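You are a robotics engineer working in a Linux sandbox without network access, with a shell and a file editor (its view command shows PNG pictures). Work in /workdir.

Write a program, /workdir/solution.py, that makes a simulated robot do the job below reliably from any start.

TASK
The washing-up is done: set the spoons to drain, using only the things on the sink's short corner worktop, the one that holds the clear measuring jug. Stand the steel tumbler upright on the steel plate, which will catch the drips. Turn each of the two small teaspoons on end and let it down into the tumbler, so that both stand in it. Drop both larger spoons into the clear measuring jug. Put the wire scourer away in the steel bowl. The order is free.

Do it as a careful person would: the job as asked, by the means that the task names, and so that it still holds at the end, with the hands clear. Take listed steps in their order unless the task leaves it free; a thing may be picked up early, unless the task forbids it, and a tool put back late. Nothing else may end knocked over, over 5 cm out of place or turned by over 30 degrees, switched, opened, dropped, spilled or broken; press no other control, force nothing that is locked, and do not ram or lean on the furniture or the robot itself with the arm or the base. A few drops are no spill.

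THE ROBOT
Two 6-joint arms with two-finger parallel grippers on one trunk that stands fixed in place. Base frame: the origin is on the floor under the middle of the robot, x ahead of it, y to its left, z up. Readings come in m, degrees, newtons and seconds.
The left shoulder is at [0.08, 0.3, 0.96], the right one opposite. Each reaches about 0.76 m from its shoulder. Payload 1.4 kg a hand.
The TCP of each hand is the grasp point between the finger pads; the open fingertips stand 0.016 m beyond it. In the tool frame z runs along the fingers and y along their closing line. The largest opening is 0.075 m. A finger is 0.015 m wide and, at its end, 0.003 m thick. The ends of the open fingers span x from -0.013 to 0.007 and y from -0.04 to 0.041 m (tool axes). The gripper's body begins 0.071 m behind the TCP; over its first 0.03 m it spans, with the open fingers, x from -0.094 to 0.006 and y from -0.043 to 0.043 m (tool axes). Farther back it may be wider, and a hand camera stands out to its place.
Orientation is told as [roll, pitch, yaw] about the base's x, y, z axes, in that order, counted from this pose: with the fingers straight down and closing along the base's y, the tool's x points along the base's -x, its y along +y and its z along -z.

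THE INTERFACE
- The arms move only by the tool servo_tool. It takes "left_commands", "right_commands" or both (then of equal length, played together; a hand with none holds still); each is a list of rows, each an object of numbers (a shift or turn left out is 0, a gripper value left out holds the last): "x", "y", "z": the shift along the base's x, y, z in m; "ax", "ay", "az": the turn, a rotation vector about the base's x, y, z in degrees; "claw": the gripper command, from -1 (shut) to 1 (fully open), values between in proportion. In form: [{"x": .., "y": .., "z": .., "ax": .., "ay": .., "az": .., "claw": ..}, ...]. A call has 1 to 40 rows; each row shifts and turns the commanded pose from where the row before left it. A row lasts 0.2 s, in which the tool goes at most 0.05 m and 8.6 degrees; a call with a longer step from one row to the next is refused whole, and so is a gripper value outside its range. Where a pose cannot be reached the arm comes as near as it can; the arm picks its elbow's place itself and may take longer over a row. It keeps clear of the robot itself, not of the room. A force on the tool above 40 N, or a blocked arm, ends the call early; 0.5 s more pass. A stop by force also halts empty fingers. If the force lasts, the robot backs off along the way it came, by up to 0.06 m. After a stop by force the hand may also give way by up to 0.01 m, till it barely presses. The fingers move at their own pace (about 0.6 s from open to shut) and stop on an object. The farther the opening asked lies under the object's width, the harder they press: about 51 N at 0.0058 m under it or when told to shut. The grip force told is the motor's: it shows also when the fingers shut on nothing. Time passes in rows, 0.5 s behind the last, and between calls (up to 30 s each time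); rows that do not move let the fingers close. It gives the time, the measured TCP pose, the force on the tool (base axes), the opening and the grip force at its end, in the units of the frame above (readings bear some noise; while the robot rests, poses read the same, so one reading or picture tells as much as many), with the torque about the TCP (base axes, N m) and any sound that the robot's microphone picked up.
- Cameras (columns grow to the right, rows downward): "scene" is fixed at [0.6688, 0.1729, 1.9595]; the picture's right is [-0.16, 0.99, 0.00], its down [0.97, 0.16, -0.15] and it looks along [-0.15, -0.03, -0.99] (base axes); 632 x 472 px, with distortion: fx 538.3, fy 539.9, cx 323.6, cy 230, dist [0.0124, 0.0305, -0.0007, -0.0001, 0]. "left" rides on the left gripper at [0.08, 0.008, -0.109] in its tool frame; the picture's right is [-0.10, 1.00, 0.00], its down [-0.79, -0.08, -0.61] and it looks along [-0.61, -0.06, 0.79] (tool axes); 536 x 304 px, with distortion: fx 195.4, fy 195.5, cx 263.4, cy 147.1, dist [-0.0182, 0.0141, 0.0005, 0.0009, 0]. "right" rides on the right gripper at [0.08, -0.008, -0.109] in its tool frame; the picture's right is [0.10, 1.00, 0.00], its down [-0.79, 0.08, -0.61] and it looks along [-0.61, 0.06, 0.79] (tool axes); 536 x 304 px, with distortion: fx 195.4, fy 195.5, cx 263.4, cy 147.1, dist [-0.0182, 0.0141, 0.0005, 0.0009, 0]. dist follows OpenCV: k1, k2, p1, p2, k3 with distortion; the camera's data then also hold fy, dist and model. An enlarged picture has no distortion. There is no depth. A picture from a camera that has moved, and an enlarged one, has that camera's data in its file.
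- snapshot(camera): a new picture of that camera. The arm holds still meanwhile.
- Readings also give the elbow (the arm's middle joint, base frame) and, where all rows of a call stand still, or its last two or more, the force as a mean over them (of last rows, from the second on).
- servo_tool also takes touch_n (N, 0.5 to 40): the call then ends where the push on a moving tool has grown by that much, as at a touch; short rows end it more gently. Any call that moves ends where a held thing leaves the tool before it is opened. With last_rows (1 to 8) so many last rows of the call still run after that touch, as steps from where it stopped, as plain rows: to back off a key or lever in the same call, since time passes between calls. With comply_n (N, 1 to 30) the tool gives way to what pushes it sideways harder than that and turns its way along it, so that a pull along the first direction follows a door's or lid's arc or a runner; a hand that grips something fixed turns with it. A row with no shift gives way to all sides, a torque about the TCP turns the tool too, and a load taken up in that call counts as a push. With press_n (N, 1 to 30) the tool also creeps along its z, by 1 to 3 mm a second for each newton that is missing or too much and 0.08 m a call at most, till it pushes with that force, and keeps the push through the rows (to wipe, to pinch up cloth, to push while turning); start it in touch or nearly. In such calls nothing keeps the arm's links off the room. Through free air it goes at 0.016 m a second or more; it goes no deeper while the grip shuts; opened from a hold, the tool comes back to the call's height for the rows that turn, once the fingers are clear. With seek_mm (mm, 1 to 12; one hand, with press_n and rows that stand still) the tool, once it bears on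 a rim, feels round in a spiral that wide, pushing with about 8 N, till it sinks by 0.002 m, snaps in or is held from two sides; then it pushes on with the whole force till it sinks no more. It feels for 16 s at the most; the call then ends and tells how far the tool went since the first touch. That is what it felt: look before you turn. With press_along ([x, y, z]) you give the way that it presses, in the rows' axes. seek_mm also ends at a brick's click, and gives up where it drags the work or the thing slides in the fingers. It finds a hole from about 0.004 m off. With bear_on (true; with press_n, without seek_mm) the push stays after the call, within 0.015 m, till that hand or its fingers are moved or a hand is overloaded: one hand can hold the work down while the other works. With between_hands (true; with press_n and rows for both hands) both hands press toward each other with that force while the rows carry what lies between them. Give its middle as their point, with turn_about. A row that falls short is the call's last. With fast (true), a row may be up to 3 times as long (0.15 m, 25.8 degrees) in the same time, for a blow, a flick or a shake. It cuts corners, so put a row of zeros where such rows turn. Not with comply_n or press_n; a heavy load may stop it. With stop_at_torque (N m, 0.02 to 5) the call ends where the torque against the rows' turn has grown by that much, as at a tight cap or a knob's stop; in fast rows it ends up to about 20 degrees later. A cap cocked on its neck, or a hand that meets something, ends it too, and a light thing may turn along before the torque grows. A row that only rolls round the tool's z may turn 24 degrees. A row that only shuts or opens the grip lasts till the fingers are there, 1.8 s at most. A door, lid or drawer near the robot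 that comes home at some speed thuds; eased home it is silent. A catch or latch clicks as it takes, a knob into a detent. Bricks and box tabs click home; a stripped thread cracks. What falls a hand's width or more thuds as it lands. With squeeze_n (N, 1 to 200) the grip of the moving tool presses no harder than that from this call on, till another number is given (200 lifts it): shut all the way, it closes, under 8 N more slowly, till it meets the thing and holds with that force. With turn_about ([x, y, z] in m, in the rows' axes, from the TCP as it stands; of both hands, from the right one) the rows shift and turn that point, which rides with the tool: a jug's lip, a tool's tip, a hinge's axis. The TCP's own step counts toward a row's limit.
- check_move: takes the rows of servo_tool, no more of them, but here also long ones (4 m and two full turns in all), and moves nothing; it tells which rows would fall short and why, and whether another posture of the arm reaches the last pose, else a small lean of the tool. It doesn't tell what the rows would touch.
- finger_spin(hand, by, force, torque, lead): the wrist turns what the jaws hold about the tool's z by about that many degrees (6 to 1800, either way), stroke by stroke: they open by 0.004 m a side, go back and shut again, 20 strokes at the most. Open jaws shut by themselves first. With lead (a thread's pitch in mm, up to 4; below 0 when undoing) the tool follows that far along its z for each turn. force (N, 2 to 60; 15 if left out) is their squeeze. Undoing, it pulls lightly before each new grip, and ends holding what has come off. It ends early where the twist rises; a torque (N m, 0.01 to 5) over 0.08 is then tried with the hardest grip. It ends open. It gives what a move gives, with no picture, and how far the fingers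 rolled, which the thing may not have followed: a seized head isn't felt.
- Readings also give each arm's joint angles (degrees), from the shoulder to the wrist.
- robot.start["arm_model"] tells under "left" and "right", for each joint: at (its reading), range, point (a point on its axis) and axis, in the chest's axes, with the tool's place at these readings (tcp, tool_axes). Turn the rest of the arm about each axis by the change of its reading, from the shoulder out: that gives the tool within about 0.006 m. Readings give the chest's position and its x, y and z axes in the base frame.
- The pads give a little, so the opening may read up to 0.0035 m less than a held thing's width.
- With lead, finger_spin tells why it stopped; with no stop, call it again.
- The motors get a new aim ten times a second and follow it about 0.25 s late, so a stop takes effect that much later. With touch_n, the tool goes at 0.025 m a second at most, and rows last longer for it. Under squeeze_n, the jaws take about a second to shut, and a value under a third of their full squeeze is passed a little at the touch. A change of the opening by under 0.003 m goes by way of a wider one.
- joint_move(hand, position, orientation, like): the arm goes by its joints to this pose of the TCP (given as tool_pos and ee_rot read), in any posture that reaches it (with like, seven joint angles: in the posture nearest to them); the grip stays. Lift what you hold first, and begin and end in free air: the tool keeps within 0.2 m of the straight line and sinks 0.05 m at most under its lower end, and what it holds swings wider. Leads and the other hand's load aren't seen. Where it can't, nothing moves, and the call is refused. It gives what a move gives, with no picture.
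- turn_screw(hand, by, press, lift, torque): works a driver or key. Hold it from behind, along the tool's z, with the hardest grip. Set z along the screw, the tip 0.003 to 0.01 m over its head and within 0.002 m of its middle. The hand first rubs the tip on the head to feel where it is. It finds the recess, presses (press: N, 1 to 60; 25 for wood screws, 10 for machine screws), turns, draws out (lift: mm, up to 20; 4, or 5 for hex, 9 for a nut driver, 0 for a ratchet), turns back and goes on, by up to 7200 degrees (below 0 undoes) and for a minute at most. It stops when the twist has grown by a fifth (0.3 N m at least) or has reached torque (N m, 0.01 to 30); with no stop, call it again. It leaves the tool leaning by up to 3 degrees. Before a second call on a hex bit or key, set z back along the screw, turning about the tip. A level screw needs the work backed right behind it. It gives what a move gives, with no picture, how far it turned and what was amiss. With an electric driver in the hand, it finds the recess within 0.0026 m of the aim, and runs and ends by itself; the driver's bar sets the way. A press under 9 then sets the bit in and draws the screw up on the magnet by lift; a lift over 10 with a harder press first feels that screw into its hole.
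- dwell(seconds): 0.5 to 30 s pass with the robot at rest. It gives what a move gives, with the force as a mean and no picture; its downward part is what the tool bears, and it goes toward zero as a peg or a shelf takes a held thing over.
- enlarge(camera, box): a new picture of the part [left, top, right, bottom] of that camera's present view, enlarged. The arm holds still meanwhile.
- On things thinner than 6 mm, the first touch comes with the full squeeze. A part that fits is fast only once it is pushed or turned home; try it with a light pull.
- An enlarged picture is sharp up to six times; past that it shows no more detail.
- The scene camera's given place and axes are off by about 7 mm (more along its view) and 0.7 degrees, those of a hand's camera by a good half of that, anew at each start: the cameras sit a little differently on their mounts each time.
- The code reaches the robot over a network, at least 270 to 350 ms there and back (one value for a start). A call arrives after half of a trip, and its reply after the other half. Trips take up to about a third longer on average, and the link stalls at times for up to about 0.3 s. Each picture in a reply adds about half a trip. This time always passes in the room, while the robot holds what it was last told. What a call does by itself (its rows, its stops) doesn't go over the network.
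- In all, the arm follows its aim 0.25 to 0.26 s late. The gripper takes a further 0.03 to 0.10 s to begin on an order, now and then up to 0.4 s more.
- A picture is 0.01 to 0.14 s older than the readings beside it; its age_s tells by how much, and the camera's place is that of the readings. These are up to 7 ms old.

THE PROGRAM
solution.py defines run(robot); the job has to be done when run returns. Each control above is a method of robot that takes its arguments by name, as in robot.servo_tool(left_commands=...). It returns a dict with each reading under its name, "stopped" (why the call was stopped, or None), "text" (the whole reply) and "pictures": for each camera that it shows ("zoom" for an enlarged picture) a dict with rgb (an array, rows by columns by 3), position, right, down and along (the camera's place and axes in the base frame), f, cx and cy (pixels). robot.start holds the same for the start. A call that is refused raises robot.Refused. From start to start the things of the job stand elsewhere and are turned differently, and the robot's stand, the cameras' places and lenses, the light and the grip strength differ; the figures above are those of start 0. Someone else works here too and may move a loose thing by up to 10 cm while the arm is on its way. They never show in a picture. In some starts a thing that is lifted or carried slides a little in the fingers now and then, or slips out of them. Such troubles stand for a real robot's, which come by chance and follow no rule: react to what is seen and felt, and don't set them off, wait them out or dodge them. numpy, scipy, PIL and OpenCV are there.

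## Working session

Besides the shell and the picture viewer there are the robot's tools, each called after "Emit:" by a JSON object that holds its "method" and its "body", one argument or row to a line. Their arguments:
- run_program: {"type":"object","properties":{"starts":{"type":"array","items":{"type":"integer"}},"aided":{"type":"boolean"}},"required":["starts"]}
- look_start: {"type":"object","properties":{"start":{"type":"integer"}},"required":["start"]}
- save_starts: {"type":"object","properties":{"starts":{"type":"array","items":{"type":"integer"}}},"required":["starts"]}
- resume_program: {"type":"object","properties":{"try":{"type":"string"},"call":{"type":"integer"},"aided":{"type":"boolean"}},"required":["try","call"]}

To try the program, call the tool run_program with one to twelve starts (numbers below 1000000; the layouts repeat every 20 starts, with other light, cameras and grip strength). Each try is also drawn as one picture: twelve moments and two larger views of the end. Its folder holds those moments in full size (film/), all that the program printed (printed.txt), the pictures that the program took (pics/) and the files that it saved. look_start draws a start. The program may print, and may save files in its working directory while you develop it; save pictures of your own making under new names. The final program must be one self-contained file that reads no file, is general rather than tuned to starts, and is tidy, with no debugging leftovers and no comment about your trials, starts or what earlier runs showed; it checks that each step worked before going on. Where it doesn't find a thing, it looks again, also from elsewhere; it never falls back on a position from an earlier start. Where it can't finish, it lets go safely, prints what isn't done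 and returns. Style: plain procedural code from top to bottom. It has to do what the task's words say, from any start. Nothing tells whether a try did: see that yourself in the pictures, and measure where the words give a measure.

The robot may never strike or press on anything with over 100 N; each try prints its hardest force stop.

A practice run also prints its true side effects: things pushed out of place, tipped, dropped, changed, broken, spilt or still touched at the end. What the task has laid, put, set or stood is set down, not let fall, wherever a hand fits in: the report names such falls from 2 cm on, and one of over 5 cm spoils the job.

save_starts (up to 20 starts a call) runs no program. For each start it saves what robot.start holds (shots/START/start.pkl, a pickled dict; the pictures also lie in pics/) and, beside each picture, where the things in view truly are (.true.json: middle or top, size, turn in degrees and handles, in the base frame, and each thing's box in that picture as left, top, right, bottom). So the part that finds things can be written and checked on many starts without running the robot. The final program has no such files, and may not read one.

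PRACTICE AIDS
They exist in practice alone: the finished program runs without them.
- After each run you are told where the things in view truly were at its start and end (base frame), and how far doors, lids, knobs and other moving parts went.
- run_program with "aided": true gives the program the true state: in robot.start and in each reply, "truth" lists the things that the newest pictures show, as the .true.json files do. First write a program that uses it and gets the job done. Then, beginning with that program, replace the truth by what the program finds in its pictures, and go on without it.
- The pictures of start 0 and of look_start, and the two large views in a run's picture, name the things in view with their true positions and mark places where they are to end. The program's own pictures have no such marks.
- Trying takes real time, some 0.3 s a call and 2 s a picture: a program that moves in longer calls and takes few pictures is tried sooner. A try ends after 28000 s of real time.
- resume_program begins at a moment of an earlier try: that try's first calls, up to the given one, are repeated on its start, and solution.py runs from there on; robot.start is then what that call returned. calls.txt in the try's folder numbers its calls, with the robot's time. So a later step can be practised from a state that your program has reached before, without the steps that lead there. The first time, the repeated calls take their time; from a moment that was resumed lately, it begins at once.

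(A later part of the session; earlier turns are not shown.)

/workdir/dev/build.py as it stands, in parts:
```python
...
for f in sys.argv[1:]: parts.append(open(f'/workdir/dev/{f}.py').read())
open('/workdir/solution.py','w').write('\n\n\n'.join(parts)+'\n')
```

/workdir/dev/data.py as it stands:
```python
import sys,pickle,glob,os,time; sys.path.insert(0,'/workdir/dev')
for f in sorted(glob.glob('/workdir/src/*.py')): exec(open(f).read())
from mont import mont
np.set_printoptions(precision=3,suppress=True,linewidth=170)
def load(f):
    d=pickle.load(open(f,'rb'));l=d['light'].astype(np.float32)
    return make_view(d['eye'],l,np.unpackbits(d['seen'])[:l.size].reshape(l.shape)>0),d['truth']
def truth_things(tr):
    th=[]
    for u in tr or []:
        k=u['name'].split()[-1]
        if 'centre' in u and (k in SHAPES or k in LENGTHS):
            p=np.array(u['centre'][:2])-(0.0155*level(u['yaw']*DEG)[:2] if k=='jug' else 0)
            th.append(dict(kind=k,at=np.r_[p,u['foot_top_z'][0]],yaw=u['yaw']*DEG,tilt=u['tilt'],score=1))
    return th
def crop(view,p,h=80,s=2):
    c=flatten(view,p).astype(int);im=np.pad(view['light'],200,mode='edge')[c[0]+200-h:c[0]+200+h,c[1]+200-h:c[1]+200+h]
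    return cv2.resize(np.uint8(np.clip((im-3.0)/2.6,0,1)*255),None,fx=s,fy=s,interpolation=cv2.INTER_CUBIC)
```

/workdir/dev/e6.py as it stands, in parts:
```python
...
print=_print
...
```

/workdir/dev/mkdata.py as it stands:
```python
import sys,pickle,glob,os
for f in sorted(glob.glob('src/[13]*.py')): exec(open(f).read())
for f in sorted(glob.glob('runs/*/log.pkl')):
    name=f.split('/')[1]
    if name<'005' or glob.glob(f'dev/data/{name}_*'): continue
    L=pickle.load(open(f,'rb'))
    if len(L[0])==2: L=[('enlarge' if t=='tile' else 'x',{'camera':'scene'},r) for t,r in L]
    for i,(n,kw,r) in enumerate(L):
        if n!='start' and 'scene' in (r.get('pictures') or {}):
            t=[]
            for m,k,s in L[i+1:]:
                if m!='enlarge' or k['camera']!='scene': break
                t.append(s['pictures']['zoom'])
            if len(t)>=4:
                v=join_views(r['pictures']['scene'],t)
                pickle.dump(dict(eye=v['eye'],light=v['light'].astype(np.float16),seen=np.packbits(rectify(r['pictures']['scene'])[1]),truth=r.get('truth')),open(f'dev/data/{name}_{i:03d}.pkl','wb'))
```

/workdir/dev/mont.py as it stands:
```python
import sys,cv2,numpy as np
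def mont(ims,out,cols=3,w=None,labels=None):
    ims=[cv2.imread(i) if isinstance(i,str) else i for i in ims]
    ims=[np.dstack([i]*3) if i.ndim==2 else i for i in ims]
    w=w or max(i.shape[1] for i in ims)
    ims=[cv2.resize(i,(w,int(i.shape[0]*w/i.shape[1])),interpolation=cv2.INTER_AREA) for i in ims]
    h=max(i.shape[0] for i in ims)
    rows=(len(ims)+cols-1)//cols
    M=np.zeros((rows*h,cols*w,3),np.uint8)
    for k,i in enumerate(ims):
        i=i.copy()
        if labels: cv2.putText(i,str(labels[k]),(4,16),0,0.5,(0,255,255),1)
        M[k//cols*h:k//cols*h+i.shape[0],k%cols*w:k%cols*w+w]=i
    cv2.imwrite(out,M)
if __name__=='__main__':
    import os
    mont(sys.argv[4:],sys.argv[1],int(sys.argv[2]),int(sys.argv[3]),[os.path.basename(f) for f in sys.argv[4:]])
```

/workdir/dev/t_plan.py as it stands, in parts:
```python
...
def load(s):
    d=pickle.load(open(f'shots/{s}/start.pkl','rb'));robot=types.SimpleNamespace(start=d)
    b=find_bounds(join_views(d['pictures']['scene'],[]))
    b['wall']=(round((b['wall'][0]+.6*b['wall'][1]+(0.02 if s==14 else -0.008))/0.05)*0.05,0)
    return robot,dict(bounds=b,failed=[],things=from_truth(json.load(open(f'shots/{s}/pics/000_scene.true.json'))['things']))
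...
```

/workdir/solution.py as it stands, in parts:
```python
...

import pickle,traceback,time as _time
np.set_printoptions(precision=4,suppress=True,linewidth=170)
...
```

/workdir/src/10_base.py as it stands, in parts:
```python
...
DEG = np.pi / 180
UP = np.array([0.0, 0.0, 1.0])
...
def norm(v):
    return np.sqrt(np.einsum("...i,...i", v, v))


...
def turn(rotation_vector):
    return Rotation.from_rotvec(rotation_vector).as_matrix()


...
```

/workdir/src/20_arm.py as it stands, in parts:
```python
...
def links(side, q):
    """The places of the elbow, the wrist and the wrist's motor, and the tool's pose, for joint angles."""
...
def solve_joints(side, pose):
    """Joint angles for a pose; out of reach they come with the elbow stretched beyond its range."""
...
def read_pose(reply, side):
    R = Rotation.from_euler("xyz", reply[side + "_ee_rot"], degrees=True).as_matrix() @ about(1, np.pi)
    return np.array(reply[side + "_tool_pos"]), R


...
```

View /workdir/runs/011_start18/film.png

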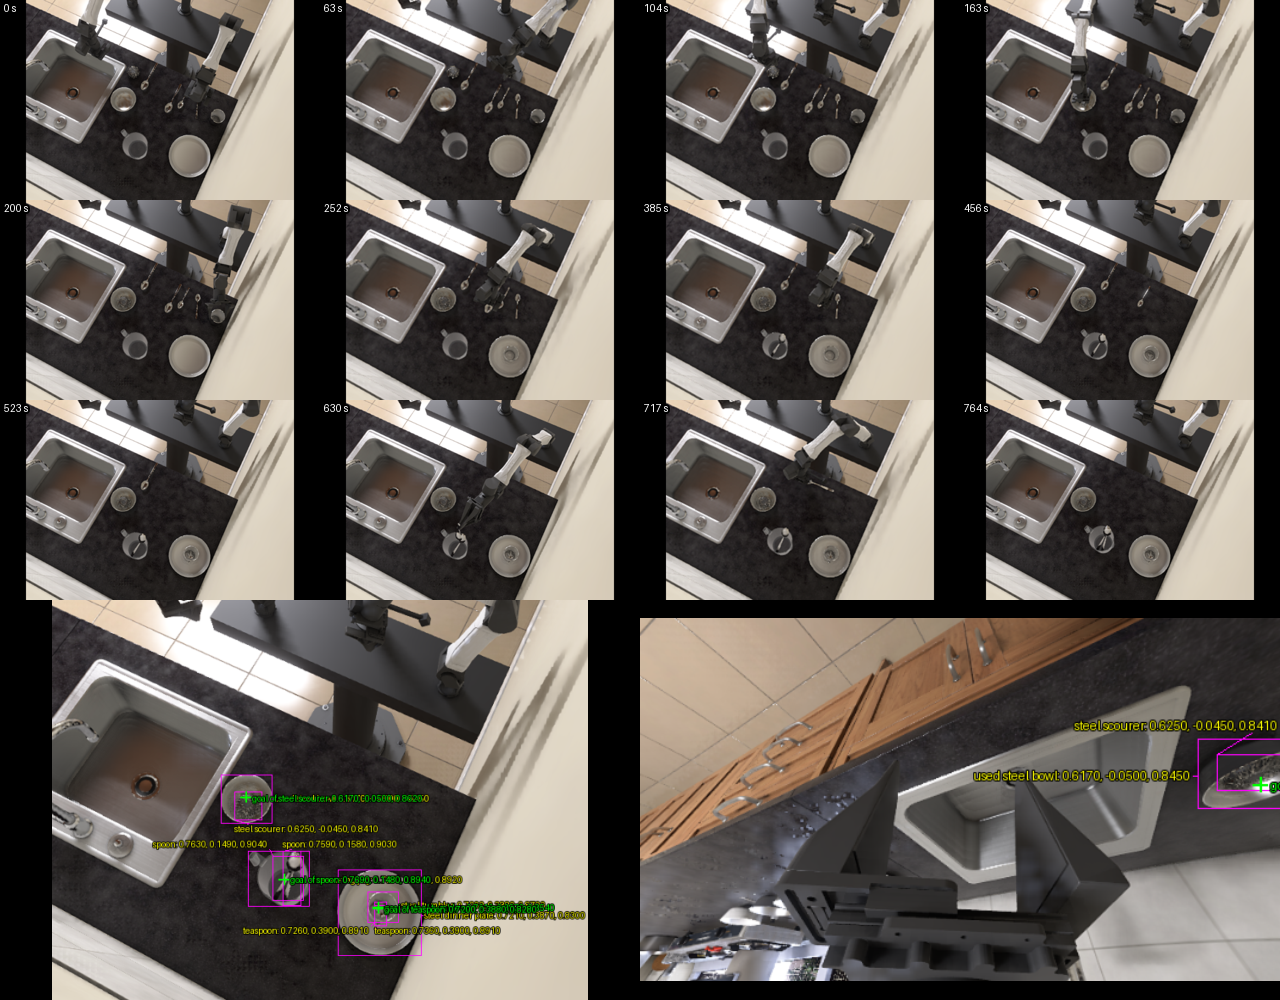

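```bash
cd /workdir && cat > dev/lag.py <<'EOF'
import sys,pickle,glob
for f in sorted(glob.glob('src/[12]*.py')): exec(open(f).read())
np.set_printoptions(precision=2,suppress=True,linewidth=190,floatmode='fixed',sign=' ')
def series(run,side='left'):
    L=pickle.load(open(run+'/log.pkl','rb'));p,R=read_pose(L[0][2],side);out=[]
    for i,(n,kw,r) in enumerate(L):
        if n=='servo_tool' and side+'_commands' in kw:
            rows=kw[side+'_commands'];path=[solve_joints(side,(p,R))]
            for w in rows:
                p=p+[w.get(k,0) for k in 'xyz'];R=turn(np.array([w.get(k,0) for k in('ax','ay','az')])*DEG)@R;path.append(solve_joints(side,(p,R)))
            m=read_pose(r,side)
            out.append(dict(i=i,path=np.array(path),aim=path[-1],q=solve_joints(side,m),pos=m[0],cmd=p,stopped=r['stopped'],rows=len(rows),t=r['clock'],F=r[side+'_ft_force'],claw='claw' in rows[0]))
            if r['stopped']: p,R=m
    return out
if __name__=='__main__':
    S=series(sys.argv[1],sys.argv[4] if len(sys.argv)>4 else 'left');a,b=int(sys.argv[2]),int(sys.argv[3])
    for u,v in zip(S,S[1:]):
        if a<=v['i']<=b: print(v['i'],v['rows'],'q',np.round(v['q']/DEG).astype(int),'daim',(v['aim']-u['aim'])/DEG,'lag',(v['aim']-v['q'])/DEG,'z %.1f cmd %.1f'%(v['pos'][2]*1000,v['cmd'][2]*1000),(v['stopped'] or '')[:40])
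EOF
python3 dev/lag.py runs/011_start18 357 369; echo; python3 dev/lag.py runs/011_start9 64 77; echo;  python3 dev/lag.py runs/011_start2 132 142; echo; python3 - <<'EOF'
import sys
sys.argv=['x']
exec(open('/workdir/dev/lag.py').read().split("if __name__")[0])
for run,i in (('runs/011_start10',105),('runs/010_start18',18)):
    S=series(run);v=[s for s in S if s['i']==i][0]
    print(run);print(v['path'][:16]/DEG);print('meas',v['q']/DEG)
EOF
```

```text
357 40 q [-12  56  32  -8   1   1] daim [ 17.45  18.41 -45.01 -75.16   9.68 -56.53] lag [ 0.30  1.23 -1.17 -1.26 -0.04 -0.42] z 1164.0 cmd 1164.1 
358 1 q [-12  59  29  -6   1   1] daim [-0.00  1.10  0.00 -1.10  0.00  0.00] lag [ 0.30 -0.46  1.94 -3.48 -0.14 -0.43] z 1151.0 cmd 1155.0 
359 2 q [-12  58  34 -10   0   1] daim [ 0.30 -0.55  1.94 -2.50 -0.25 -0.43] lag [ 0.14  0.65 -0.50 -1.94 -0.05 -0.56] z 1151.6 cmd 1156.0 
362 12 q [-12  54  53 -28   1   1] daim [ -0.32  -3.92  19.79 -17.36   0.47  -0.13] lag [-0.01  0.72 -0.49 -2.07  0.24 -0.44] z 1103.7 cmd 1107.8 
363 3 q [-12  55  53 -28   1   1] daim [-0.01  1.27 -0.39 -0.14  0.04  0.81] lag [ 0.05  0.67 -0.71 -1.56 -0.06  0.09] z 1091.5 cmd 1095.9 
364 12 q [-12  58  62 -40   1   1] daim [  0.04   2.56  10.02 -11.74  -0.47  -0.39] lag [ 0.12  0.56  0.28 -1.89 -0.19 -0.10] z 1029.4 cmd 1028.1 
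365 9 q [-12  61  66 -51   1   1] daim [ 0.05  4.14  4.36 -8.56  0.08  0.06] lag [ 0.08  1.35  1.29  1.16 -0.18 -0.07] z 1009.2 cmd 976.9 
366 6 q [-12  62  67 -47   1   1] daim [-0.04  0.79  1.01  3.05  0.01  0.02] lag [ 0.11  0.63  0.66 -0.15 -0.18 -0.14] z 958.4 cmd 945.9 
367 7 q [-12  62  67 -47   1   1] daim [ 0.03 -1.90 -1.69 -1.32 -0.00 -0.06] lag [ 0.12 -1.27 -0.66 -1.54 -0.16 -0.15] z 961.2 cmd 988.9 
368 5 q [-12  63  67 -49   1   1] daim [ 0.01  2.52 -0.11 -2.95  0.02 -0.01] lag [ 0.17  0.56 -0.47 -2.20 -0.28 -0.11] z 965.0 cmd 971.3 

64 20 q [-27  66  33  20  12 -11] daim [ 15.84  28.08 -42.48 -22.93  15.26  -9.25] lag [ 0.05 -0.39 -0.24 -2.22  0.67 -0.46] z 940.4 cmd 954.5 
65 4 q [-27  66  31  17  13 -12] daim [ 0.05 -0.55 -0.40 -2.22  0.67 -0.46] lag [ 0.03 -1.26  0.53 -0.64  0.56 -0.32] z 958.7 cmd 972.2 
66 2 q [-27  65  33  19  12 -12] daim [-0.02 -0.71  0.93  2.52 -0.92  0.71] lag [-0.02 -0.49  0.00 -0.58  0.17  0.15] z 956.6 cmd 964.4 
67 3 q [-27  65  32  18  13 -12] daim [-0.04  1.81 -0.93 -0.88  0.45 -0.10] lag [ 0.06  0.96 -0.27 -0.72  0.20  0.09] z 960.0 cmd 953.1 
68 2 q [-27  66  33  17  13 -12] daim [ 0.07  0.41  0.30 -0.13  0.00 -0.06] lag [ 0.14  0.63 -0.42 -0.03  0.12 -0.03] z 950.4 cmd 946.2 
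71 5 q [-27  65  37  14  13 -12] daim [ 0.07 -2.22  5.81 -4.48 -0.08 -0.24] lag [ 0.09 -1.09  1.59 -1.08  0.14 -0.29] z 938.4 cmd 942.8 
72 4 q [-27  65  44   8  13 -12] daim [-0.05 -0.34  5.71 -5.20  0.03 -0.14] lag [ 0.05 -1.15  0.18 -0.75  0.13 -0.25] z 905.1 cmd 920.0 
73 3 q [-27  64  42  10  13 -12] daim [-0.04 -0.06 -1.99  1.38 -0.01  0.04] lag [ 0.10 -0.54  0.16 -0.68  0.10 -0.22] z 924.0 cmd 931.6 
74 2 q [-27  64  42  10  13 -12] daim [-0.10  0.54 -0.16  0.68 -0.10  0.22] lag [ 0.03 -0.02 -0.33 -0.32  0.03 -0.06] z 920.0 cmd 924.0 
77 3 q [-27  64  42  10  13 -12] daim [ 0.00  0.00  0.00  0.00  0.00  0.00] lag [ 0.02 -0.10 -0.14 -0.44  0.04 -0.06] z 920.2 cmd 924.0 

134 10 q [-17  58  50 -37   0   0] daim [ -0.07  -3.11  14.87 -11.22   0.46  -0.39] lag [-0.25 -1.71  0.55 -0.78  0.17 -0.05] z 1117.8 cmd 1137.6 
135 13 q [-17  59  58 -45   0   1] daim [ 0.05  2.67  8.47 -7.68 -0.01  0.41] lag [-0.24  0.12  0.66 -0.77  0.15  0.06] z 1068.2 cmd 1064.3 
136 7 q [-17  62  62 -50   0   1] daim [-0.01  2.33  3.86 -4.67 -0.02 -0.39] lag [-0.16 -0.02  0.97 -1.02  0.13 -0.33] z 1026.1 cmd 1022.5 
137 3 q [-17  63  63 -51   1   0] daim [ 0.08  1.21  0.81 -1.97 -0.01 -0.18] lag [-0.06  0.17  0.85 -1.21  0.05 -0.24] z 1013.0 cmd 1009.0 
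138 5 q [-16  63  62 -52   0   0] daim [ 0.10 -1.10 -1.37 -0.20 -0.08  0.09] lag [-0.11 -0.85 -0.23 -1.18  0.20  0.03] z 1017.4 cmd 1034.9 
139 1 q [-16  62  62 -51   0   0] daim [-0.06 -0.30  0.30  0.03  0.16  0.49] lag [-0.17 -1.11  0.08 -1.20  0.36  0.52] z 1017.8 cmd 1036.0 
142 3 q [-17  62  62 -52   0   1] daim [ 0.00  0.00  0.00  0.00  0.00  0.00] lag [-0.14 -1.11  0.03 -0.37  0.31  0.06] z 1021.0 cmd 1036.0 

runs/011_start10
[[-68.00 -14.31 104.85  74.46   0.00  -0.00]
 [-64.81 -15.80 106.56  72.72  -0.14   0.20]
 [-60.89 -17.64 108.67  70.58  -0.32   0.44]
 [-56.32 -19.78 111.12  68.08  -0.52   0.72]
 [-51.18 -22.18 113.88  65.27  -0.75   1.03]
 [-45.54 -24.82 116.91  62.20  -1.00   1.38]
 [-39.48 -27.66 120.16  58.89  -1.27   1.75]
 [-33.08 -30.65 123.60  55.39  -1.56   2.14]
 [-26.41 -33.77 127.18  51.75  -1.85   2.55]
 [-19.56 -36.98 130.86  48.00  -2.16   2.97]
 [-12.58 -40.24 134.61  44.20  -2.47   3.39]
 [ -5.57 -43.53 138.37  40.37  -2.78   3.82]
 [  1.40 -46.79 142.11  36.56  -3.09   4.25]
 [  8.26 -50.00 145.80  32.81  -3.40   4.67]
 [ 14.93 -53.12 149.38  29.17  -3.69   5.08]
 [ 21.33 -56.12 152.81  25.68  -3.98   5.47]]
meas [ 21.25 -28.24 150.00   1.01   8.87 -16.12]
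runs/010_start18
[[ -5.77  56.47  26.39  42.96  -3.45 -86.76]
 [ -5.97  57.13  25.67  45.21  -3.13 -84.60]
 [ -5.97  54.92  28.93  46.60  -2.95 -80.47]
 [ -5.98  52.26  32.85  48.28  -2.74 -75.51]
 [ -5.99  49.28  37.23  50.15  -2.51 -69.96]
 [ -6.00  46.12  41.89  52.14  -2.25 -64.06]
 [ -6.01  42.90  46.64  54.17  -2.00 -58.06]
 [ -6.02  39.75  51.28  56.16  -1.75 -52.18]
 [ -6.02  36.79  55.63  58.02  -1.51 -46.68]
 [ -6.03  34.16  59.50  59.68  -1.30 -41.77]
 [ -6.04  31.98  62.71  61.05  -1.13 -37.71]
 [ -6.04  30.38  65.08  62.06  -1.00 -34.71]]
meas [ -5.98  29.40  67.59  59.47  -1.22 -35.09]
```

```bash
cd /workdir && python3 dev/mkdata.py && ls dev/data | grep 011 | wc -l && cat > dev/t_st.py <<'EOF'
exec(open('dev/data.py').read())
ims=[];lab=[];seen=set()
for f in sorted(glob.glob('dev/data/011*')):
    v,tr=load(f);th=truth_things(tr)
    for vk,k in (('jug','spoon'),('tumbler','teaspoon')):
        ves=[t for t in th if t['kind']==vk][0]
        ins=[t for t in th if t['kind']==k and norm((t['at']-ves['at'])[:2])<0.05]
        key=(f.split('_')[1],vk,len(ins))
        if len(ins)>=1 and key not in seen:
            seen.add(key);h=110 if vk=='jug' else 70
            ims.append(np.dstack([crop(v,ves['at']+0.08*UP,h,150/h)]*3));lab.append(f[13:-4]+f" {ins[0]['tilt']} {ins[0]['yaw']/DEG:.0f}")
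mont(ims,'view/a.png',6,300,lab)
EOF
python3 dev/t_st.py
```

```text
60
```

View /workdir/view/a.png

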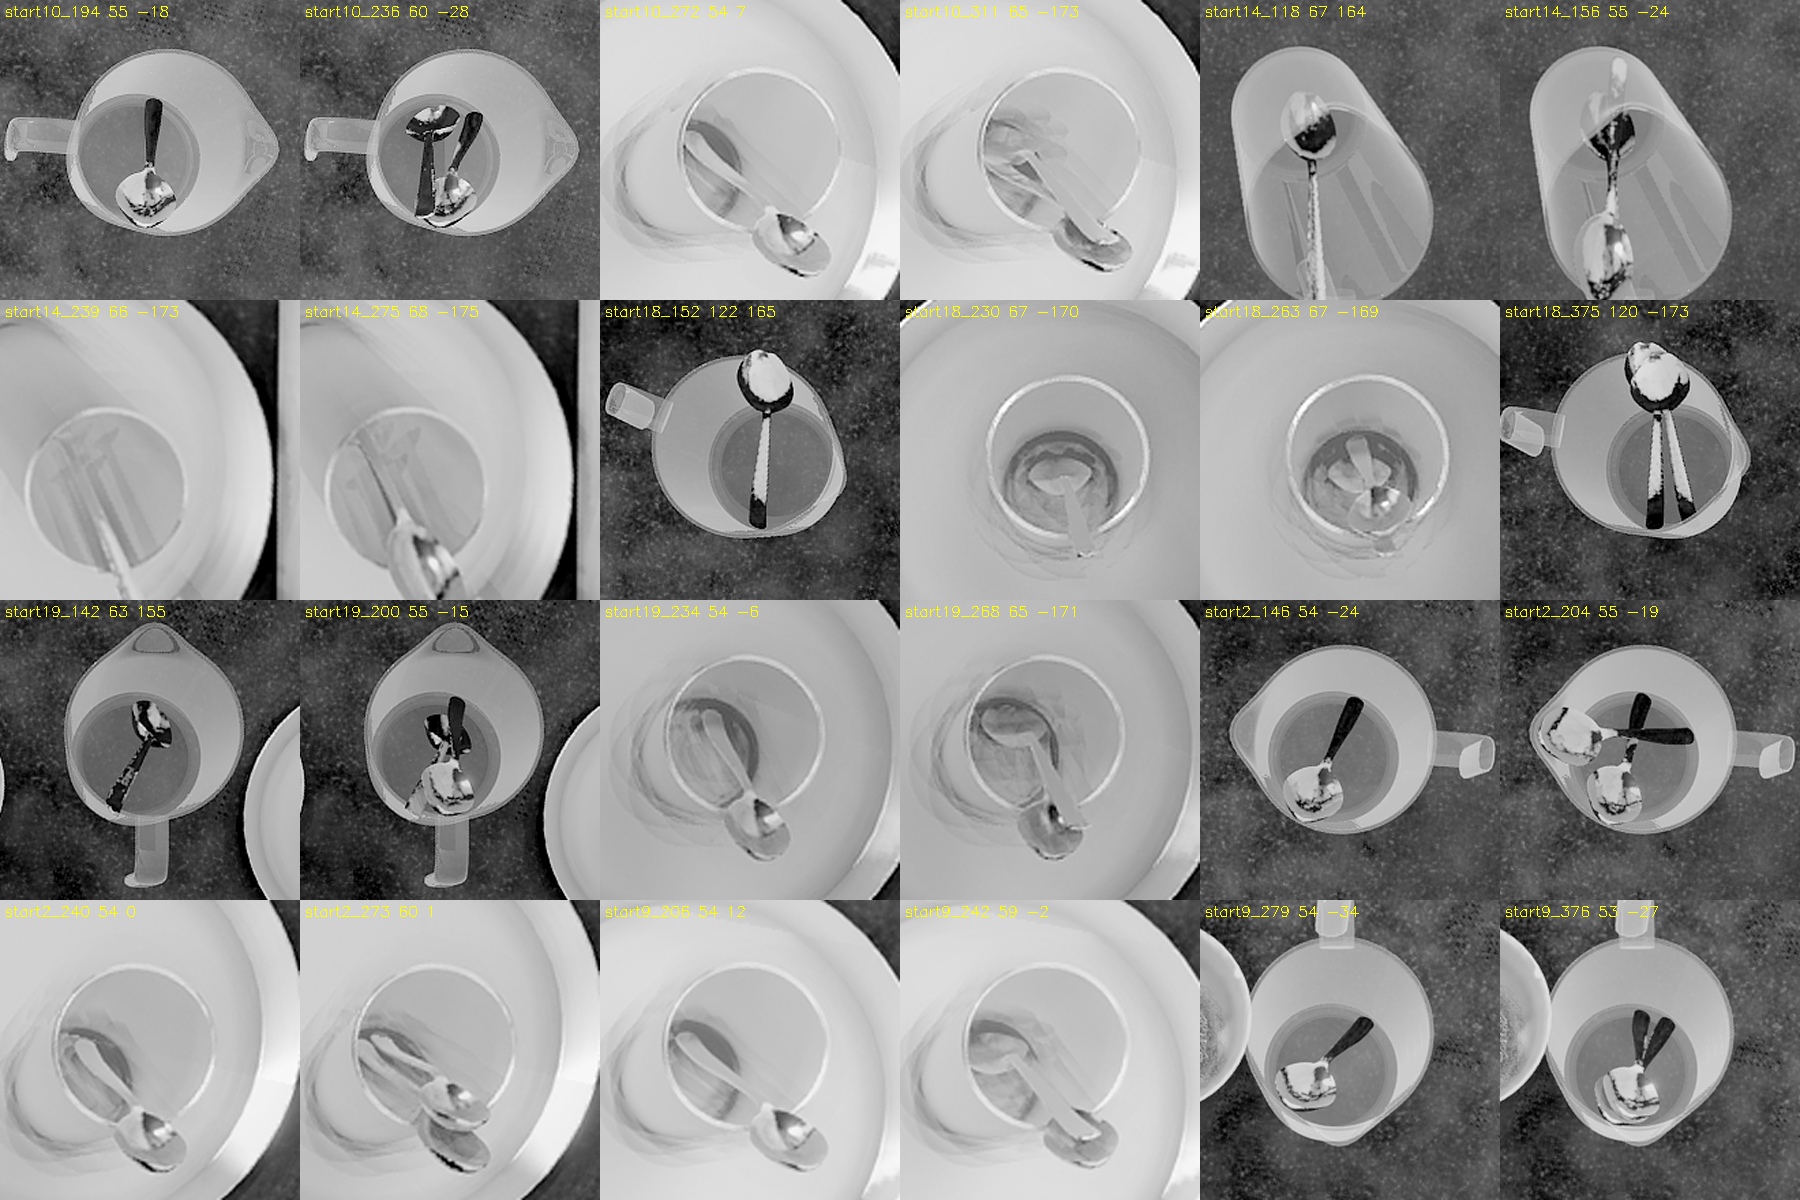

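```bash
cd /workdir && python3 - <<'EOF'
import sys
sys.argv=['x']
exec(open('/workdir/dev/lag.py').read().split("if __name__")[0])
S=series('runs/011_start10');v=[s for s in S if s['i']==105][0]
print(v['rows']);print(np.c_[v['path']/DEG,links('left',v['path'])[1][0]*100])
L=pickle.load(open('runs/011_start10/log.pkl','rb'))
print(L[105][2]['text']);print([ (i,L[i][0],L[i][2].get('clock')) for i in range(95,108)])
EOF
grep -n "^10[3-7]\b" runs/011_start10/calls.txt | cut -c1-300; ls runs/011_start10/film
```

```text
21
[[-68.00 -14.31 104.85  74.46   0.00  -0.00  14.24   9.60 103.00]
 [-64.81 -15.80 106.56  72.72  -0.14   0.20  15.34  10.08 102.79]
 [-60.89 -17.64 108.67  70.58  -0.32   0.44  16.66  10.74 102.53]
 [-56.32 -19.78 111.12  68.08  -0.52   0.72  18.14  11.62 102.22]
 [-51.18 -22.18 113.88  65.27  -0.75   1.03  19.72  12.73 101.88]
 [-45.54 -24.82 116.91  62.20  -1.00   1.38  21.34  14.11 101.51]
 [-39.48 -27.66 120.16  58.89  -1.27   1.75  22.93  15.75 101.11]
 [-33.08 -30.65 123.60  55.39  -1.56   2.14  24.43  17.65 100.68]
 [-26.41 -33.77 127.18  51.75  -1.85   2.55  25.78  19.79 100.25]
 [-19.56 -36.98 130.86  48.00  -2.16   2.97  26.92  22.15  99.80]
 [-12.58 -40.24 134.61  44.20  -2.47   3.39  27.80  24.67  99.35]
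 [ -5.57 -43.53 138.37  40.37  -2.78   3.82  28.39  27.30  98.91]
 [  1.40 -46.79 142.11  36.56  -3.09   4.25  28.67  29.98  98.47]
 [  8.26 -50.00 145.80  32.81  -3.40   4.67  28.65  32.65  98.05]
 [ 14.93 -53.12 149.38  29.17  -3.69   5.08  28.32  35.25  97.64]
 [ 21.33 -56.12 152.81  25.68  -3.98   5.47  27.74  37.70  97.26]
 [ 20.17 -48.41 153.20  15.79  -3.67   5.28  30.57  38.32  97.08]
 [ 18.24 -39.87 153.23   5.62  -3.31   5.04  33.57  38.48  96.58]
 [ 16.43 -31.89 153.26  -3.87  -2.98   4.82  36.24  38.40  95.80]
 [ 14.78 -24.64 153.29 -12.50  -2.67   4.61  38.51  38.14  94.85]
 [ 13.34 -18.27 153.32 -20.07  -2.41   4.43  40.34  37.78  93.85]
 [ 12.14 -12.99 153.34 -26.36  -2.18   4.28  41.74  37.38  92.91]]
clock: 216.6
left_tool_pos: [0.3478, 0.4265, 0.9491]
left_ee_rot: [-16.0, -56.2, 50.8]
left_ft_force: [0.2, -1.7, 0.7]
left_ft_torque: [0.01, 0.03, -0.01]
left_gripper_width: 0.0752
left_gripper_force: 0.0
left_joint angles: [-21.2, -28.2, 0.0, 150.0, 1.0, 98.9, 16.2]
left_elbow: [-0.0358, 0.261, 1.1934]
right_tool_pos: [0.2513, -0.4089, 1.0309]
right_ee_rot: [-0.1, -15.2, -29.7]
right_ft_force: [-0.3, -0.3, -0.9]
right_ft_torque: [-0.06, 0.0, -0.03]
right_gripper_width: 0.075
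right_gripper_force: 0.1
right_joint angles: [-29.6, -14.4, 0.0, 104.7, 74.5, 90.2, 0.1]
right_elbow: [0.0201, -0.2755, 1.2173]
left joints allow a turn about the tool's z of: [140.0, -100.0]
chest position: [-0.0, -0.0, 0.9599]
chest axes: [[1.0, 0.0, 0.0], [0.0, 1.0, 0.0], [0.0, 0.0, 1.0]]
stops so far: 1, the hardest at 40 N
stopped in row 7 (left hand): the force on the tool passed its limit at 40 N (the readings are from after the stop); the commanded pose is now the measured one
[(95, 'snapshot', None), (96, 'enlarge', None), (97, 'enlarge', None), (98, 'enlarge', None), (99, 'enlarge', None), (100, 'enlarge', None), (101, 'enlarge', None), (102, 'enlarge', None), (103, 'enlarge', None), (104, 'enlarge', None), (105, 'servo_tool', 216.6), (106, 'servo_tool', 219.1), (107, 'servo_tool', 220.5)]
103:103 204.9 s enlarge
104:104 205.4 s enlarge
105:105 216.6 s servo_tool
106:106 219.1 s servo_tool
107:107 220.5 s servo_tool
00_0s.png
01_46s.png
02_91s.png
03_135s.png
04_174s.png
05_245s.png
06_278s.png
07_357s.png
08_453s.png
09_508s.png
10_574s.png
11_603s.png
```

```bash
cd /workdir && cat > dev/replay.py <<'EOF'
"""replay(run, upto, source=None): runs the run's own program on its logged replies, up to a call; returns (globals, traceback frames)."""
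import sys,pickle,io,types
class Done(Exception): pass
def replay(run,upto,patch=None,source=None):
    L=pickle.load(open(run+'/log.pkl','rb'))
    src=source or open(run+'/solution.py').read().split('import pickle,traceback')[0]
    G={};exec(src,G)
    class R:
        start=L[0][2];n=0
        class Refused(Exception): pass
        def __getattr__(s,name):
            def call(**kw):
                R.n+=1
                if R.n>=upto: raise Done()
                assert L[R.n][0]==name,(R.n,name,L[R.n][0])
                return L[R.n][2]
            return call
    if patch: patch(G,R)
    try: G['run'](R())
    except Done:
        tb=sys.exc_info()[2];F={}
        while tb: F[tb.tb_frame.f_code.co_name]=tb.tb_frame.f_locals;tb=tb.tb_next
        return G,F
    return G,{}
EOF
python3 - <<'EOF'
import sys;sys.path.insert(0,'/workdir/dev')
from replay import *
import numpy as np
np.set_printoptions(precision=2,suppress=True,linewidth=170)
G,F=replay('runs/011_start10',105);D=np.pi/180
t=F['travel'];print(t['start']/D,t['goal']/D,t['least']);print(t['best'][[0,23,24,47,48,71]]/D);print(F['follow']['path'][:3]/D)
print(np.array([list(r.values()) for r in F['servo']['rows']])*[100,100,100,1,1,1])
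EOF
```

```text
take: the tumbler no longer shows where it was
[ 21.99 -56.42 153.17  25.32  -4.01   5.51] [ 12.14 -12.99 153.34 -26.36  -2.18   4.28] 0.17272335523614957
[[ 21.99 -56.42 153.17  25.32  -4.01   5.51]
 [ 21.99 -56.42 153.17  25.32  -4.01   5.51]
 [ 21.99 -56.42 153.17  25.32  -4.01   5.51]
 [ 12.14 -12.99 153.34 -26.36  -2.18   4.28]
 [ 12.14 -12.99 153.34 -26.36  -2.18   4.28]
 [ 12.14 -12.99 153.34 -26.36  -2.18   4.28]]
[[-68.   -14.31 104.85  74.46   0.    -0.  ]
 [ 21.99 -56.42 153.17  25.32  -4.01   5.51]
 [ 21.99 -56.42 153.17  25.32  -4.01   5.51]]
[[ 1.1   0.48 -0.21 -1.43 -0.53  2.97]
 [ 1.32  0.66 -0.26 -1.71 -0.77  3.64]
 [ 1.48  0.88 -0.3  -1.91 -1.05  4.24]
 [ 1.58  1.12 -0.34 -2.04 -1.38  4.76]
 [ 1.62  1.37 -0.37 -2.07 -1.73  5.22]
 [ 1.59  1.64 -0.4  -2.01 -2.09  5.6 ]
 [ 1.5   1.9  -0.42 -1.85 -2.44  5.92]
 [ 1.35  2.14 -0.44 -1.61 -2.76  6.16]
 [ 1.14  2.35 -0.45 -1.28 -3.03  6.34]
 [ 0.88  2.52 -0.45 -0.89 -3.23  6.44]
 [ 0.59  2.63 -0.45 -0.47 -3.34  6.48]
 [ 0.28  2.68 -0.44 -0.03 -3.35  6.45]
 [-0.03  2.67 -0.42  0.4  -3.28  6.35]
 [-0.32  2.59 -0.41  0.79 -3.11  6.18]
 [-0.58  2.46 -0.38  1.12 -2.88  5.94]
 [ 2.82  0.62 -0.18  0.64 -1.67 -0.8 ]
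 [ 3.    0.16 -0.5   0.49 -1.5  -1.5 ]
 [ 2.67 -0.08 -0.78  0.4  -1.42 -1.41]
 [ 2.27 -0.26 -0.95  0.32 -1.3  -1.28]
 [ 1.83 -0.37 -1.    0.24 -1.15 -1.12]
 [ 1.4  -0.4  -0.94  0.17 -0.96 -0.93]]
```

```bash
cd /workdir && python3 - <<'EOF'
import sys
sys.argv=['x']
exec(open('/workdir/dev/lag.py').read().split("if __name__")[0])
S=series('runs/011_start10')
L=pickle.load(open('runs/011_start10/log.pkl','rb'))
for v in S:
    if 91<=v['i']<=95:
        print(v['i'],v['rows']);print(np.c_[v['path']/DEG,links('left',v['path'])[1][0]*100][::2]);print('meas',v['q']/DEG);print(L[v['i']][2]['text'].split('chest axes')[1][50:])
import glob
for run in sorted(glob.glob('runs/0[01][0-9]_*/log.pkl')):
    run=run[:-8]
    if run<'runs/009': continue
    L=pickle.load(open(run+'/log.pkl','rb'))
    for side in('left','right'):
        for v in series(run,side):
            d=np.abs(v['aim']-v['q']).max()/DEG;extra=[l for l in L[v['i']][2]['text'].split('chest axes')[1].split('\n')[1:] if not l.startswith(('stops so','the force is','The force'))]
            if d>4.5 or any('short' in l or 'reach' in l for l in extra): print(run,side,v['i'],(v['aim']-v['q'])/DEG,np.round(v['q']/DEG),extra)
EOF
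```

```text
92 8
[[ 20.49 -31.57 157.73  -2.67  -2.33   4.44  33.39  39.88  91.96]
 [ 21.08 -35.07 156.93   0.83  -3.20   5.02  32.94  39.80  93.10]
 [ 21.22 -42.05 155.90   8.84  -3.32   5.10  31.38  39.24  94.52]
 [ 21.39 -48.29 154.25  16.74  -3.46   5.20  29.82  38.68  95.93]
 [ 21.54 -52.08 152.80  21.99  -3.58   5.28  28.75  38.30  96.90]]
meas [ 21.90 -51.56 153.29  21.24  -3.89   5.44]
0]]
93 3
[[ 21.54 -52.08 152.80  21.99  -3.58   5.28  28.75  38.30  96.90]
 [ 21.54 -52.08 152.80  21.99  -3.58   5.28  28.75  38.30  96.90]]
meas [ 21.92 -51.52 153.26  21.23  -3.92   5.45]
0]]
94 19
[[ 21.54 -52.08 152.80  21.99  -3.58   5.28  28.75  38.30  96.90]
 [ 21.18 -61.21 152.86  31.64  -3.88   5.41  26.03  36.99  97.16]
 [ 11.29 -57.12 147.53  37.00  -3.45   4.81  26.51  33.45  98.08]
 [ -0.64 -52.18 141.11  43.47  -2.93   4.08  26.30  29.23  99.20]
 [-13.87 -46.70 133.99  50.65  -2.36   3.28  25.13  24.83 100.48]
 [-27.68 -40.99 126.56  58.13  -1.76   2.45  22.97  20.74 101.84]
 [-41.30 -35.36 119.22  65.52  -1.16   1.62  20.05  17.37 103.20]
 [-54.00 -30.10 112.39  72.41  -0.61   0.85  16.80  14.95 104.47]
 [-65.03 -25.54 106.45  78.39  -0.13   0.18  13.68  13.45 105.58]
 [-68.00 -17.88 104.85  76.44   0.00  -0.00  13.75  10.82 104.13]]
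meas [ 21.99 -56.42 153.17  25.32  -4.01   5.51]
0]]
runs/009_start0 left 182 [-0.32  2.02  1.18  4.90 -0.16 -0.08] [  9.00  45.00  82.00 -36.00  -1.00   0.00] []
runs/009_start0 left 183 [-0.23 -3.64 -3.85 13.94 -0.02  0.08] [  9.00  36.00 107.00 -53.00  -1.00   0.00] []
runs/009_start0 left 184 [-0.19 -3.53 -3.99 13.91 -0.06 -0.13] [  9.00  36.00 107.00 -53.00  -1.00   1.00] []
runs/009_start0 left 185 [-0.20  6.81 -6.53  6.52 -0.20  0.00] [-68.00 -21.00 111.00  68.00   0.00  -0.00] []
runs/009_start2 left 78 [ -2.06   8.47 -13.55 -68.55  -2.10  10.82] [-14.00  48.00  49.00  54.00   3.00 -10.00] ['stopped in row 11 (left hand): the held thing left the tool; the commanded pose is now the measured one']
runs/009_start6 right 32 [-0.03  1.43 -4.99  2.04  0.15 -0.29] [31.00 55.00 19.00 74.00  0.00 -0.00] []
runs/009_start8 right 29 [ 0.17  1.48 -4.85  2.23 -0.12 -0.26] [ 28.00  54.00  19.00  74.00   1.00   1.00] []
runs/010_start11 right 29 [ 0.16  2.01 -4.71  2.29 -0.11 -0.15] [ 29.00  54.00  18.00  73.00   1.00   0.00] []
runs/010_start12 left 155 [ 0.00  2.83  0.79  5.63 -0.21  0.16] [ 12.00  38.00  97.00 -41.00  -2.00   3.00] []
runs/010_start12 left 156 [ 0.02  2.70  0.98  6.91 -0.00 -0.25] [ 12.00  39.00  97.00 -42.00  -1.00   3.00] []
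runs/010_start16 right 29 [ 0.19  2.46 -6.64  3.13 -0.21 -0.13] [ 29.00  54.00  21.00  73.00   1.00   1.00] []
runs/010_start17 right 29 [ 0.22  2.12 -5.11  2.32 -0.21 -0.20] [31.00 54.00 19.00 73.00 -1.00 -0.00] []
runs/010_start19 left 108 [   8.56    7.87   10.69 -102.63   -4.20   12.15] [-18.00  22.00  73.00  67.00   4.00 -10.00] ['stopped in row 13 (left hand): the held thing left the tool; the commanded pose is now the measured one']
runs/011_start10 left 94 [-89.99  42.12 -48.32  49.14   4.01  -5.51] [ 22.00 -56.00 153.00  25.00  -4.00   6.00] []
runs/011_start10 left 105 [ -9.11  15.25   3.34 -27.37 -11.05  20.40] [ 21.00 -28.00 150.00   1.00   9.00 -16.00] ['stopped in row 7 (left hand): the force on the tool passed its limit at 40 N (the readings are from after the stop); the commanded pose is now the measured one']
runs/011_start18 left 192 [ 15.30   0.54  -1.32 -78.08   0.05   7.95] [-8.00 47.00 63.00 67.00  1.00 -7.00] ['stopped in row 1 (left hand): the held thing left the tool; the commanded pose is now the measured one']
runs/011_start18 left 324 [-0.15  0.61  1.75  4.70 -0.30 -0.43] [-12.00  70.00  59.00 -58.00   1.00   1.00] []
runs/011_start18 left 325 [-0.20  0.59  2.06  5.65 -0.26 -0.49] [-12.00  70.00  59.00 -59.00   1.00   1.00] ['stopped in row 4 (left hand): the arm was blocked (hand on something outside); the commanded pose is now the measured one']
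runs/011_start9 left 304 [ 11.28  21.62 -14.30 -95.96 -23.14  -2.39] [-19.00  20.00  84.00  41.00   3.00 -10.00] ['stopped in row 11 (left hand): the held thing left the tool; the commanded pose is now the measured one']
```

```bash
cd /workdir && python3 - <<'EOF'
import glob,re
import numpy as np
for f in sorted(glob.glob('runs/010_*/out.txt')):
    o='';
    for l in open(f):
        m=re.match(r'(scourer|tumbler|spoon|teaspoon) (left|right) ',l)
        if m: o+=' | '+m.group(1)[:3]
        m=re.search(r'(entry|lower|down) err \[(.*?)\]',l)
        if m and m.group(1)=='lower': o+=' %d'%round(float(m.group(2).split()[2]))
    print(f[9:17],o)
EOF
python3 dev/lag.py runs/009_start0 176 186; sed -n '/n 16[0-9] /,$p' runs/009_start0/out.txt | tail -12 | cut -c1-170
```

```text
start10/  | sco -2 -3 -3 2 | tum -8 -1 -2 2 | spo -8 0 3 -2 | spo -3 1 -5 -2 | tea -4 2 0 -2 | tea
start11/  | sco -4 10 -6 3 | tum 0 0 -2 2 | spo -3 2 0 0 | spo 1 0 1 0 | tea 2 4 0 1 | tea -3 4 1 -3
start12/  | sco -3 3 -3 0 | tum 0 -3 -4 1 | spo -7 0 0 0 | tea 2 0 0 -1 | tea 4 0 0 0 | tea -3 -2 12 23
start13/  | sco -1 -4 0 1 | tum -1 -1 -5 1 | spo 5 -2 -4 1 | spo 4 -1 -10 0 | tea 2 -1 0 -2 | tea
start14/  | sco | tum -3 -1 -5 4 | spo -4 -4 0 -1 | spo -2 -4 -1 -1 | tea -9 0 -1 0 | tea -5 -1 1 0
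start15/  | sco -4 0 1 1 | tum -14 -3 -2 0 | spo 0 0 0 -1 | spo 3 -1 -3 -2 | tea -14 -6 4 0 | tea -8 0 0 1
start16/  | sco 0 -2 1 -1 | tum 0 0 0 0 | spo -19 -7 0 -2 | spo -6 -14 -2 -2 | tea 5 -1 1 -1 | tea 2 -2 -2 -1
start17/  | sco -1 -12 1 0 | tum -9 -4 -2 1 | spo -6 0 -2 -4 | spo -16 -3 0 2 | tea -1 -2 1 -1 | tea -6 0 -5 -6
start18/ 
start19/  | sco -9 2 -3 0 | tum 4 6 7 19 | spo 1 0 0 -1 | spo | tea -2 0 -1 -2 | tea -7 0 0 -2
start9/o  | sco -13 4 -1 -10 | tum -1 -7 -10 2 | spo | spo -11 -3 -1 -1 | tea 7 -2 -3 -2 | tea -15 -6 -4 -1
176 9 q [  9  41  71 -16  -1   0] daim [ -0.37   0.53  10.69 -11.55   0.83  -0.13] lag [-0.34  0.15  0.12 -0.84  0.42 -0.12] z 1061.3 cmd 1062.0 
177 11 q [  9  43  81 -29  -1   1] daim [  0.15   3.35   9.94 -13.53  -0.90   0.16] lag [-0.22  0.76  0.18 -0.74 -0.15  0.02] z 1003.1 cmd 996.0 
178 6 q [  9  45  82 -35  -1   1] daim [ 0.04  2.59  2.22 -4.04  0.06 -0.02] lag [-0.29  1.18  0.62  1.09  0.02 -0.01] z 988.0 cmd 964.9 
179 4 q [  9  46  82 -36  -1   1] daim [-0.10  0.42  0.41  2.43  0.06 -0.02] lag [-0.35  1.54  0.90  3.71  0.05 -0.07] z 987.1 cmd 947.0 
180 4 q [  9  46  82 -35  -1   1] daim [-0.01  0.30  0.23  0.81 -0.06 -0.08] lag [-0.31  1.78  1.16  4.45 -0.07 -0.17] z 986.4 cmd 938.6 
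182 3 q [  9  45  82 -36  -1   0] daim [ 0.00  0.00  0.00  0.00  0.00  0.00] lag [-0.32  2.02  1.18  4.90 -0.16 -0.08] z 991.1 cmd 938.6 
183 10 q [  9  36 107 -53  -1   0] daim [  0.12 -15.27  19.30  -7.64  -0.10   0.05] lag [-0.23 -3.64 -3.85 13.94 -0.02  0.08] z 972.9 cmd 982.6 
184 3 q [  9  36 107 -53  -1   1] daim [ 0.00  0.00  0.00  0.00  0.00  0.00] lag [-0.19 -3.53 -3.99 13.91 -0.06 -0.13] z 972.9 cmd 982.6 
185 28 q [-68 -21 111  68   0   0] daim [-76.40 -46.43   1.98 113.12   1.25  -0.46] lag [-0.20  6.81 -6.53  6.52 -0.20  0.00] z 1025.7 cmd 1030.0 
  approach err [1.7 1.  0.9] [-0.12 -0.78  0.22] w 0.0275 F [0.0, 0.9, 2.7] n 160 t 337.0
  approach err [-0.4  0.   0.4] [ 0.    0.13 -0.01] w 0.0275 F [-1.8, 0.4, -0.1] n 163 t 340.6
  approach err [ 1.1  0.4 -0.5] [ 0.05 -0.37  0.09] w 0.0275 F [1.0, -0.3, 2.9] n 164 t 342.4
  approach err [0.6 0.2 1.2] [ 0.16 -0.16  0.18] w 0.0275 F [2.7, 0.0, 5.4] n 169 t 347.6
  closed err [-1.2  0.2  1.3] [0.13 0.14 0.18] truth-in-hand [26.8 -8.8 10.9] tilt 6 yaw 94.0 z [0.819, 0.836] w 0.007 F [2.2, -0.2, 4.4] n 171 t 349.6
  lifted  w 0.007 F [5.6, 0.7, -1.2] n 172 t 352.5
  entry err [-3.4  0.6 -1.8] [ 0.    0.94 -0.25] truth-in-hand [27.4 -3.   5.6] tilt 77 yaw -174.0 z [0.971, 1.111] w 0.007 F [-6.9, -1.4, -2.0] n 175 t 360.0
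  lower err [ 0.4  0.7 -3.6] [0.04 0.25 0.37] w 0.007 F [3.7, 0.5, 1.2] n 176 t 363.5
  lower err [ 0.3 -0.1  7.5] [ 0.15 -0.75  0.07] w 0.007 F [1.5, 0.2, 1.0] n 177 t 366.6
  lower err [ 4.2  1.4 15.1] [ 0.44 -2.65  0.07] w 0.007 F [-3.7, 0.3, 2.2] n 178 t 368.5
  down err [ 4.2  0.8 13.5] [ 0.5  -2.55  0.06] w 0.007 F [-2.8, 1.1, 2.8] n 181 t 371.8
  open  w 0.028 F [1.4, 0.6, 1.2] n 182 t 374.1
```

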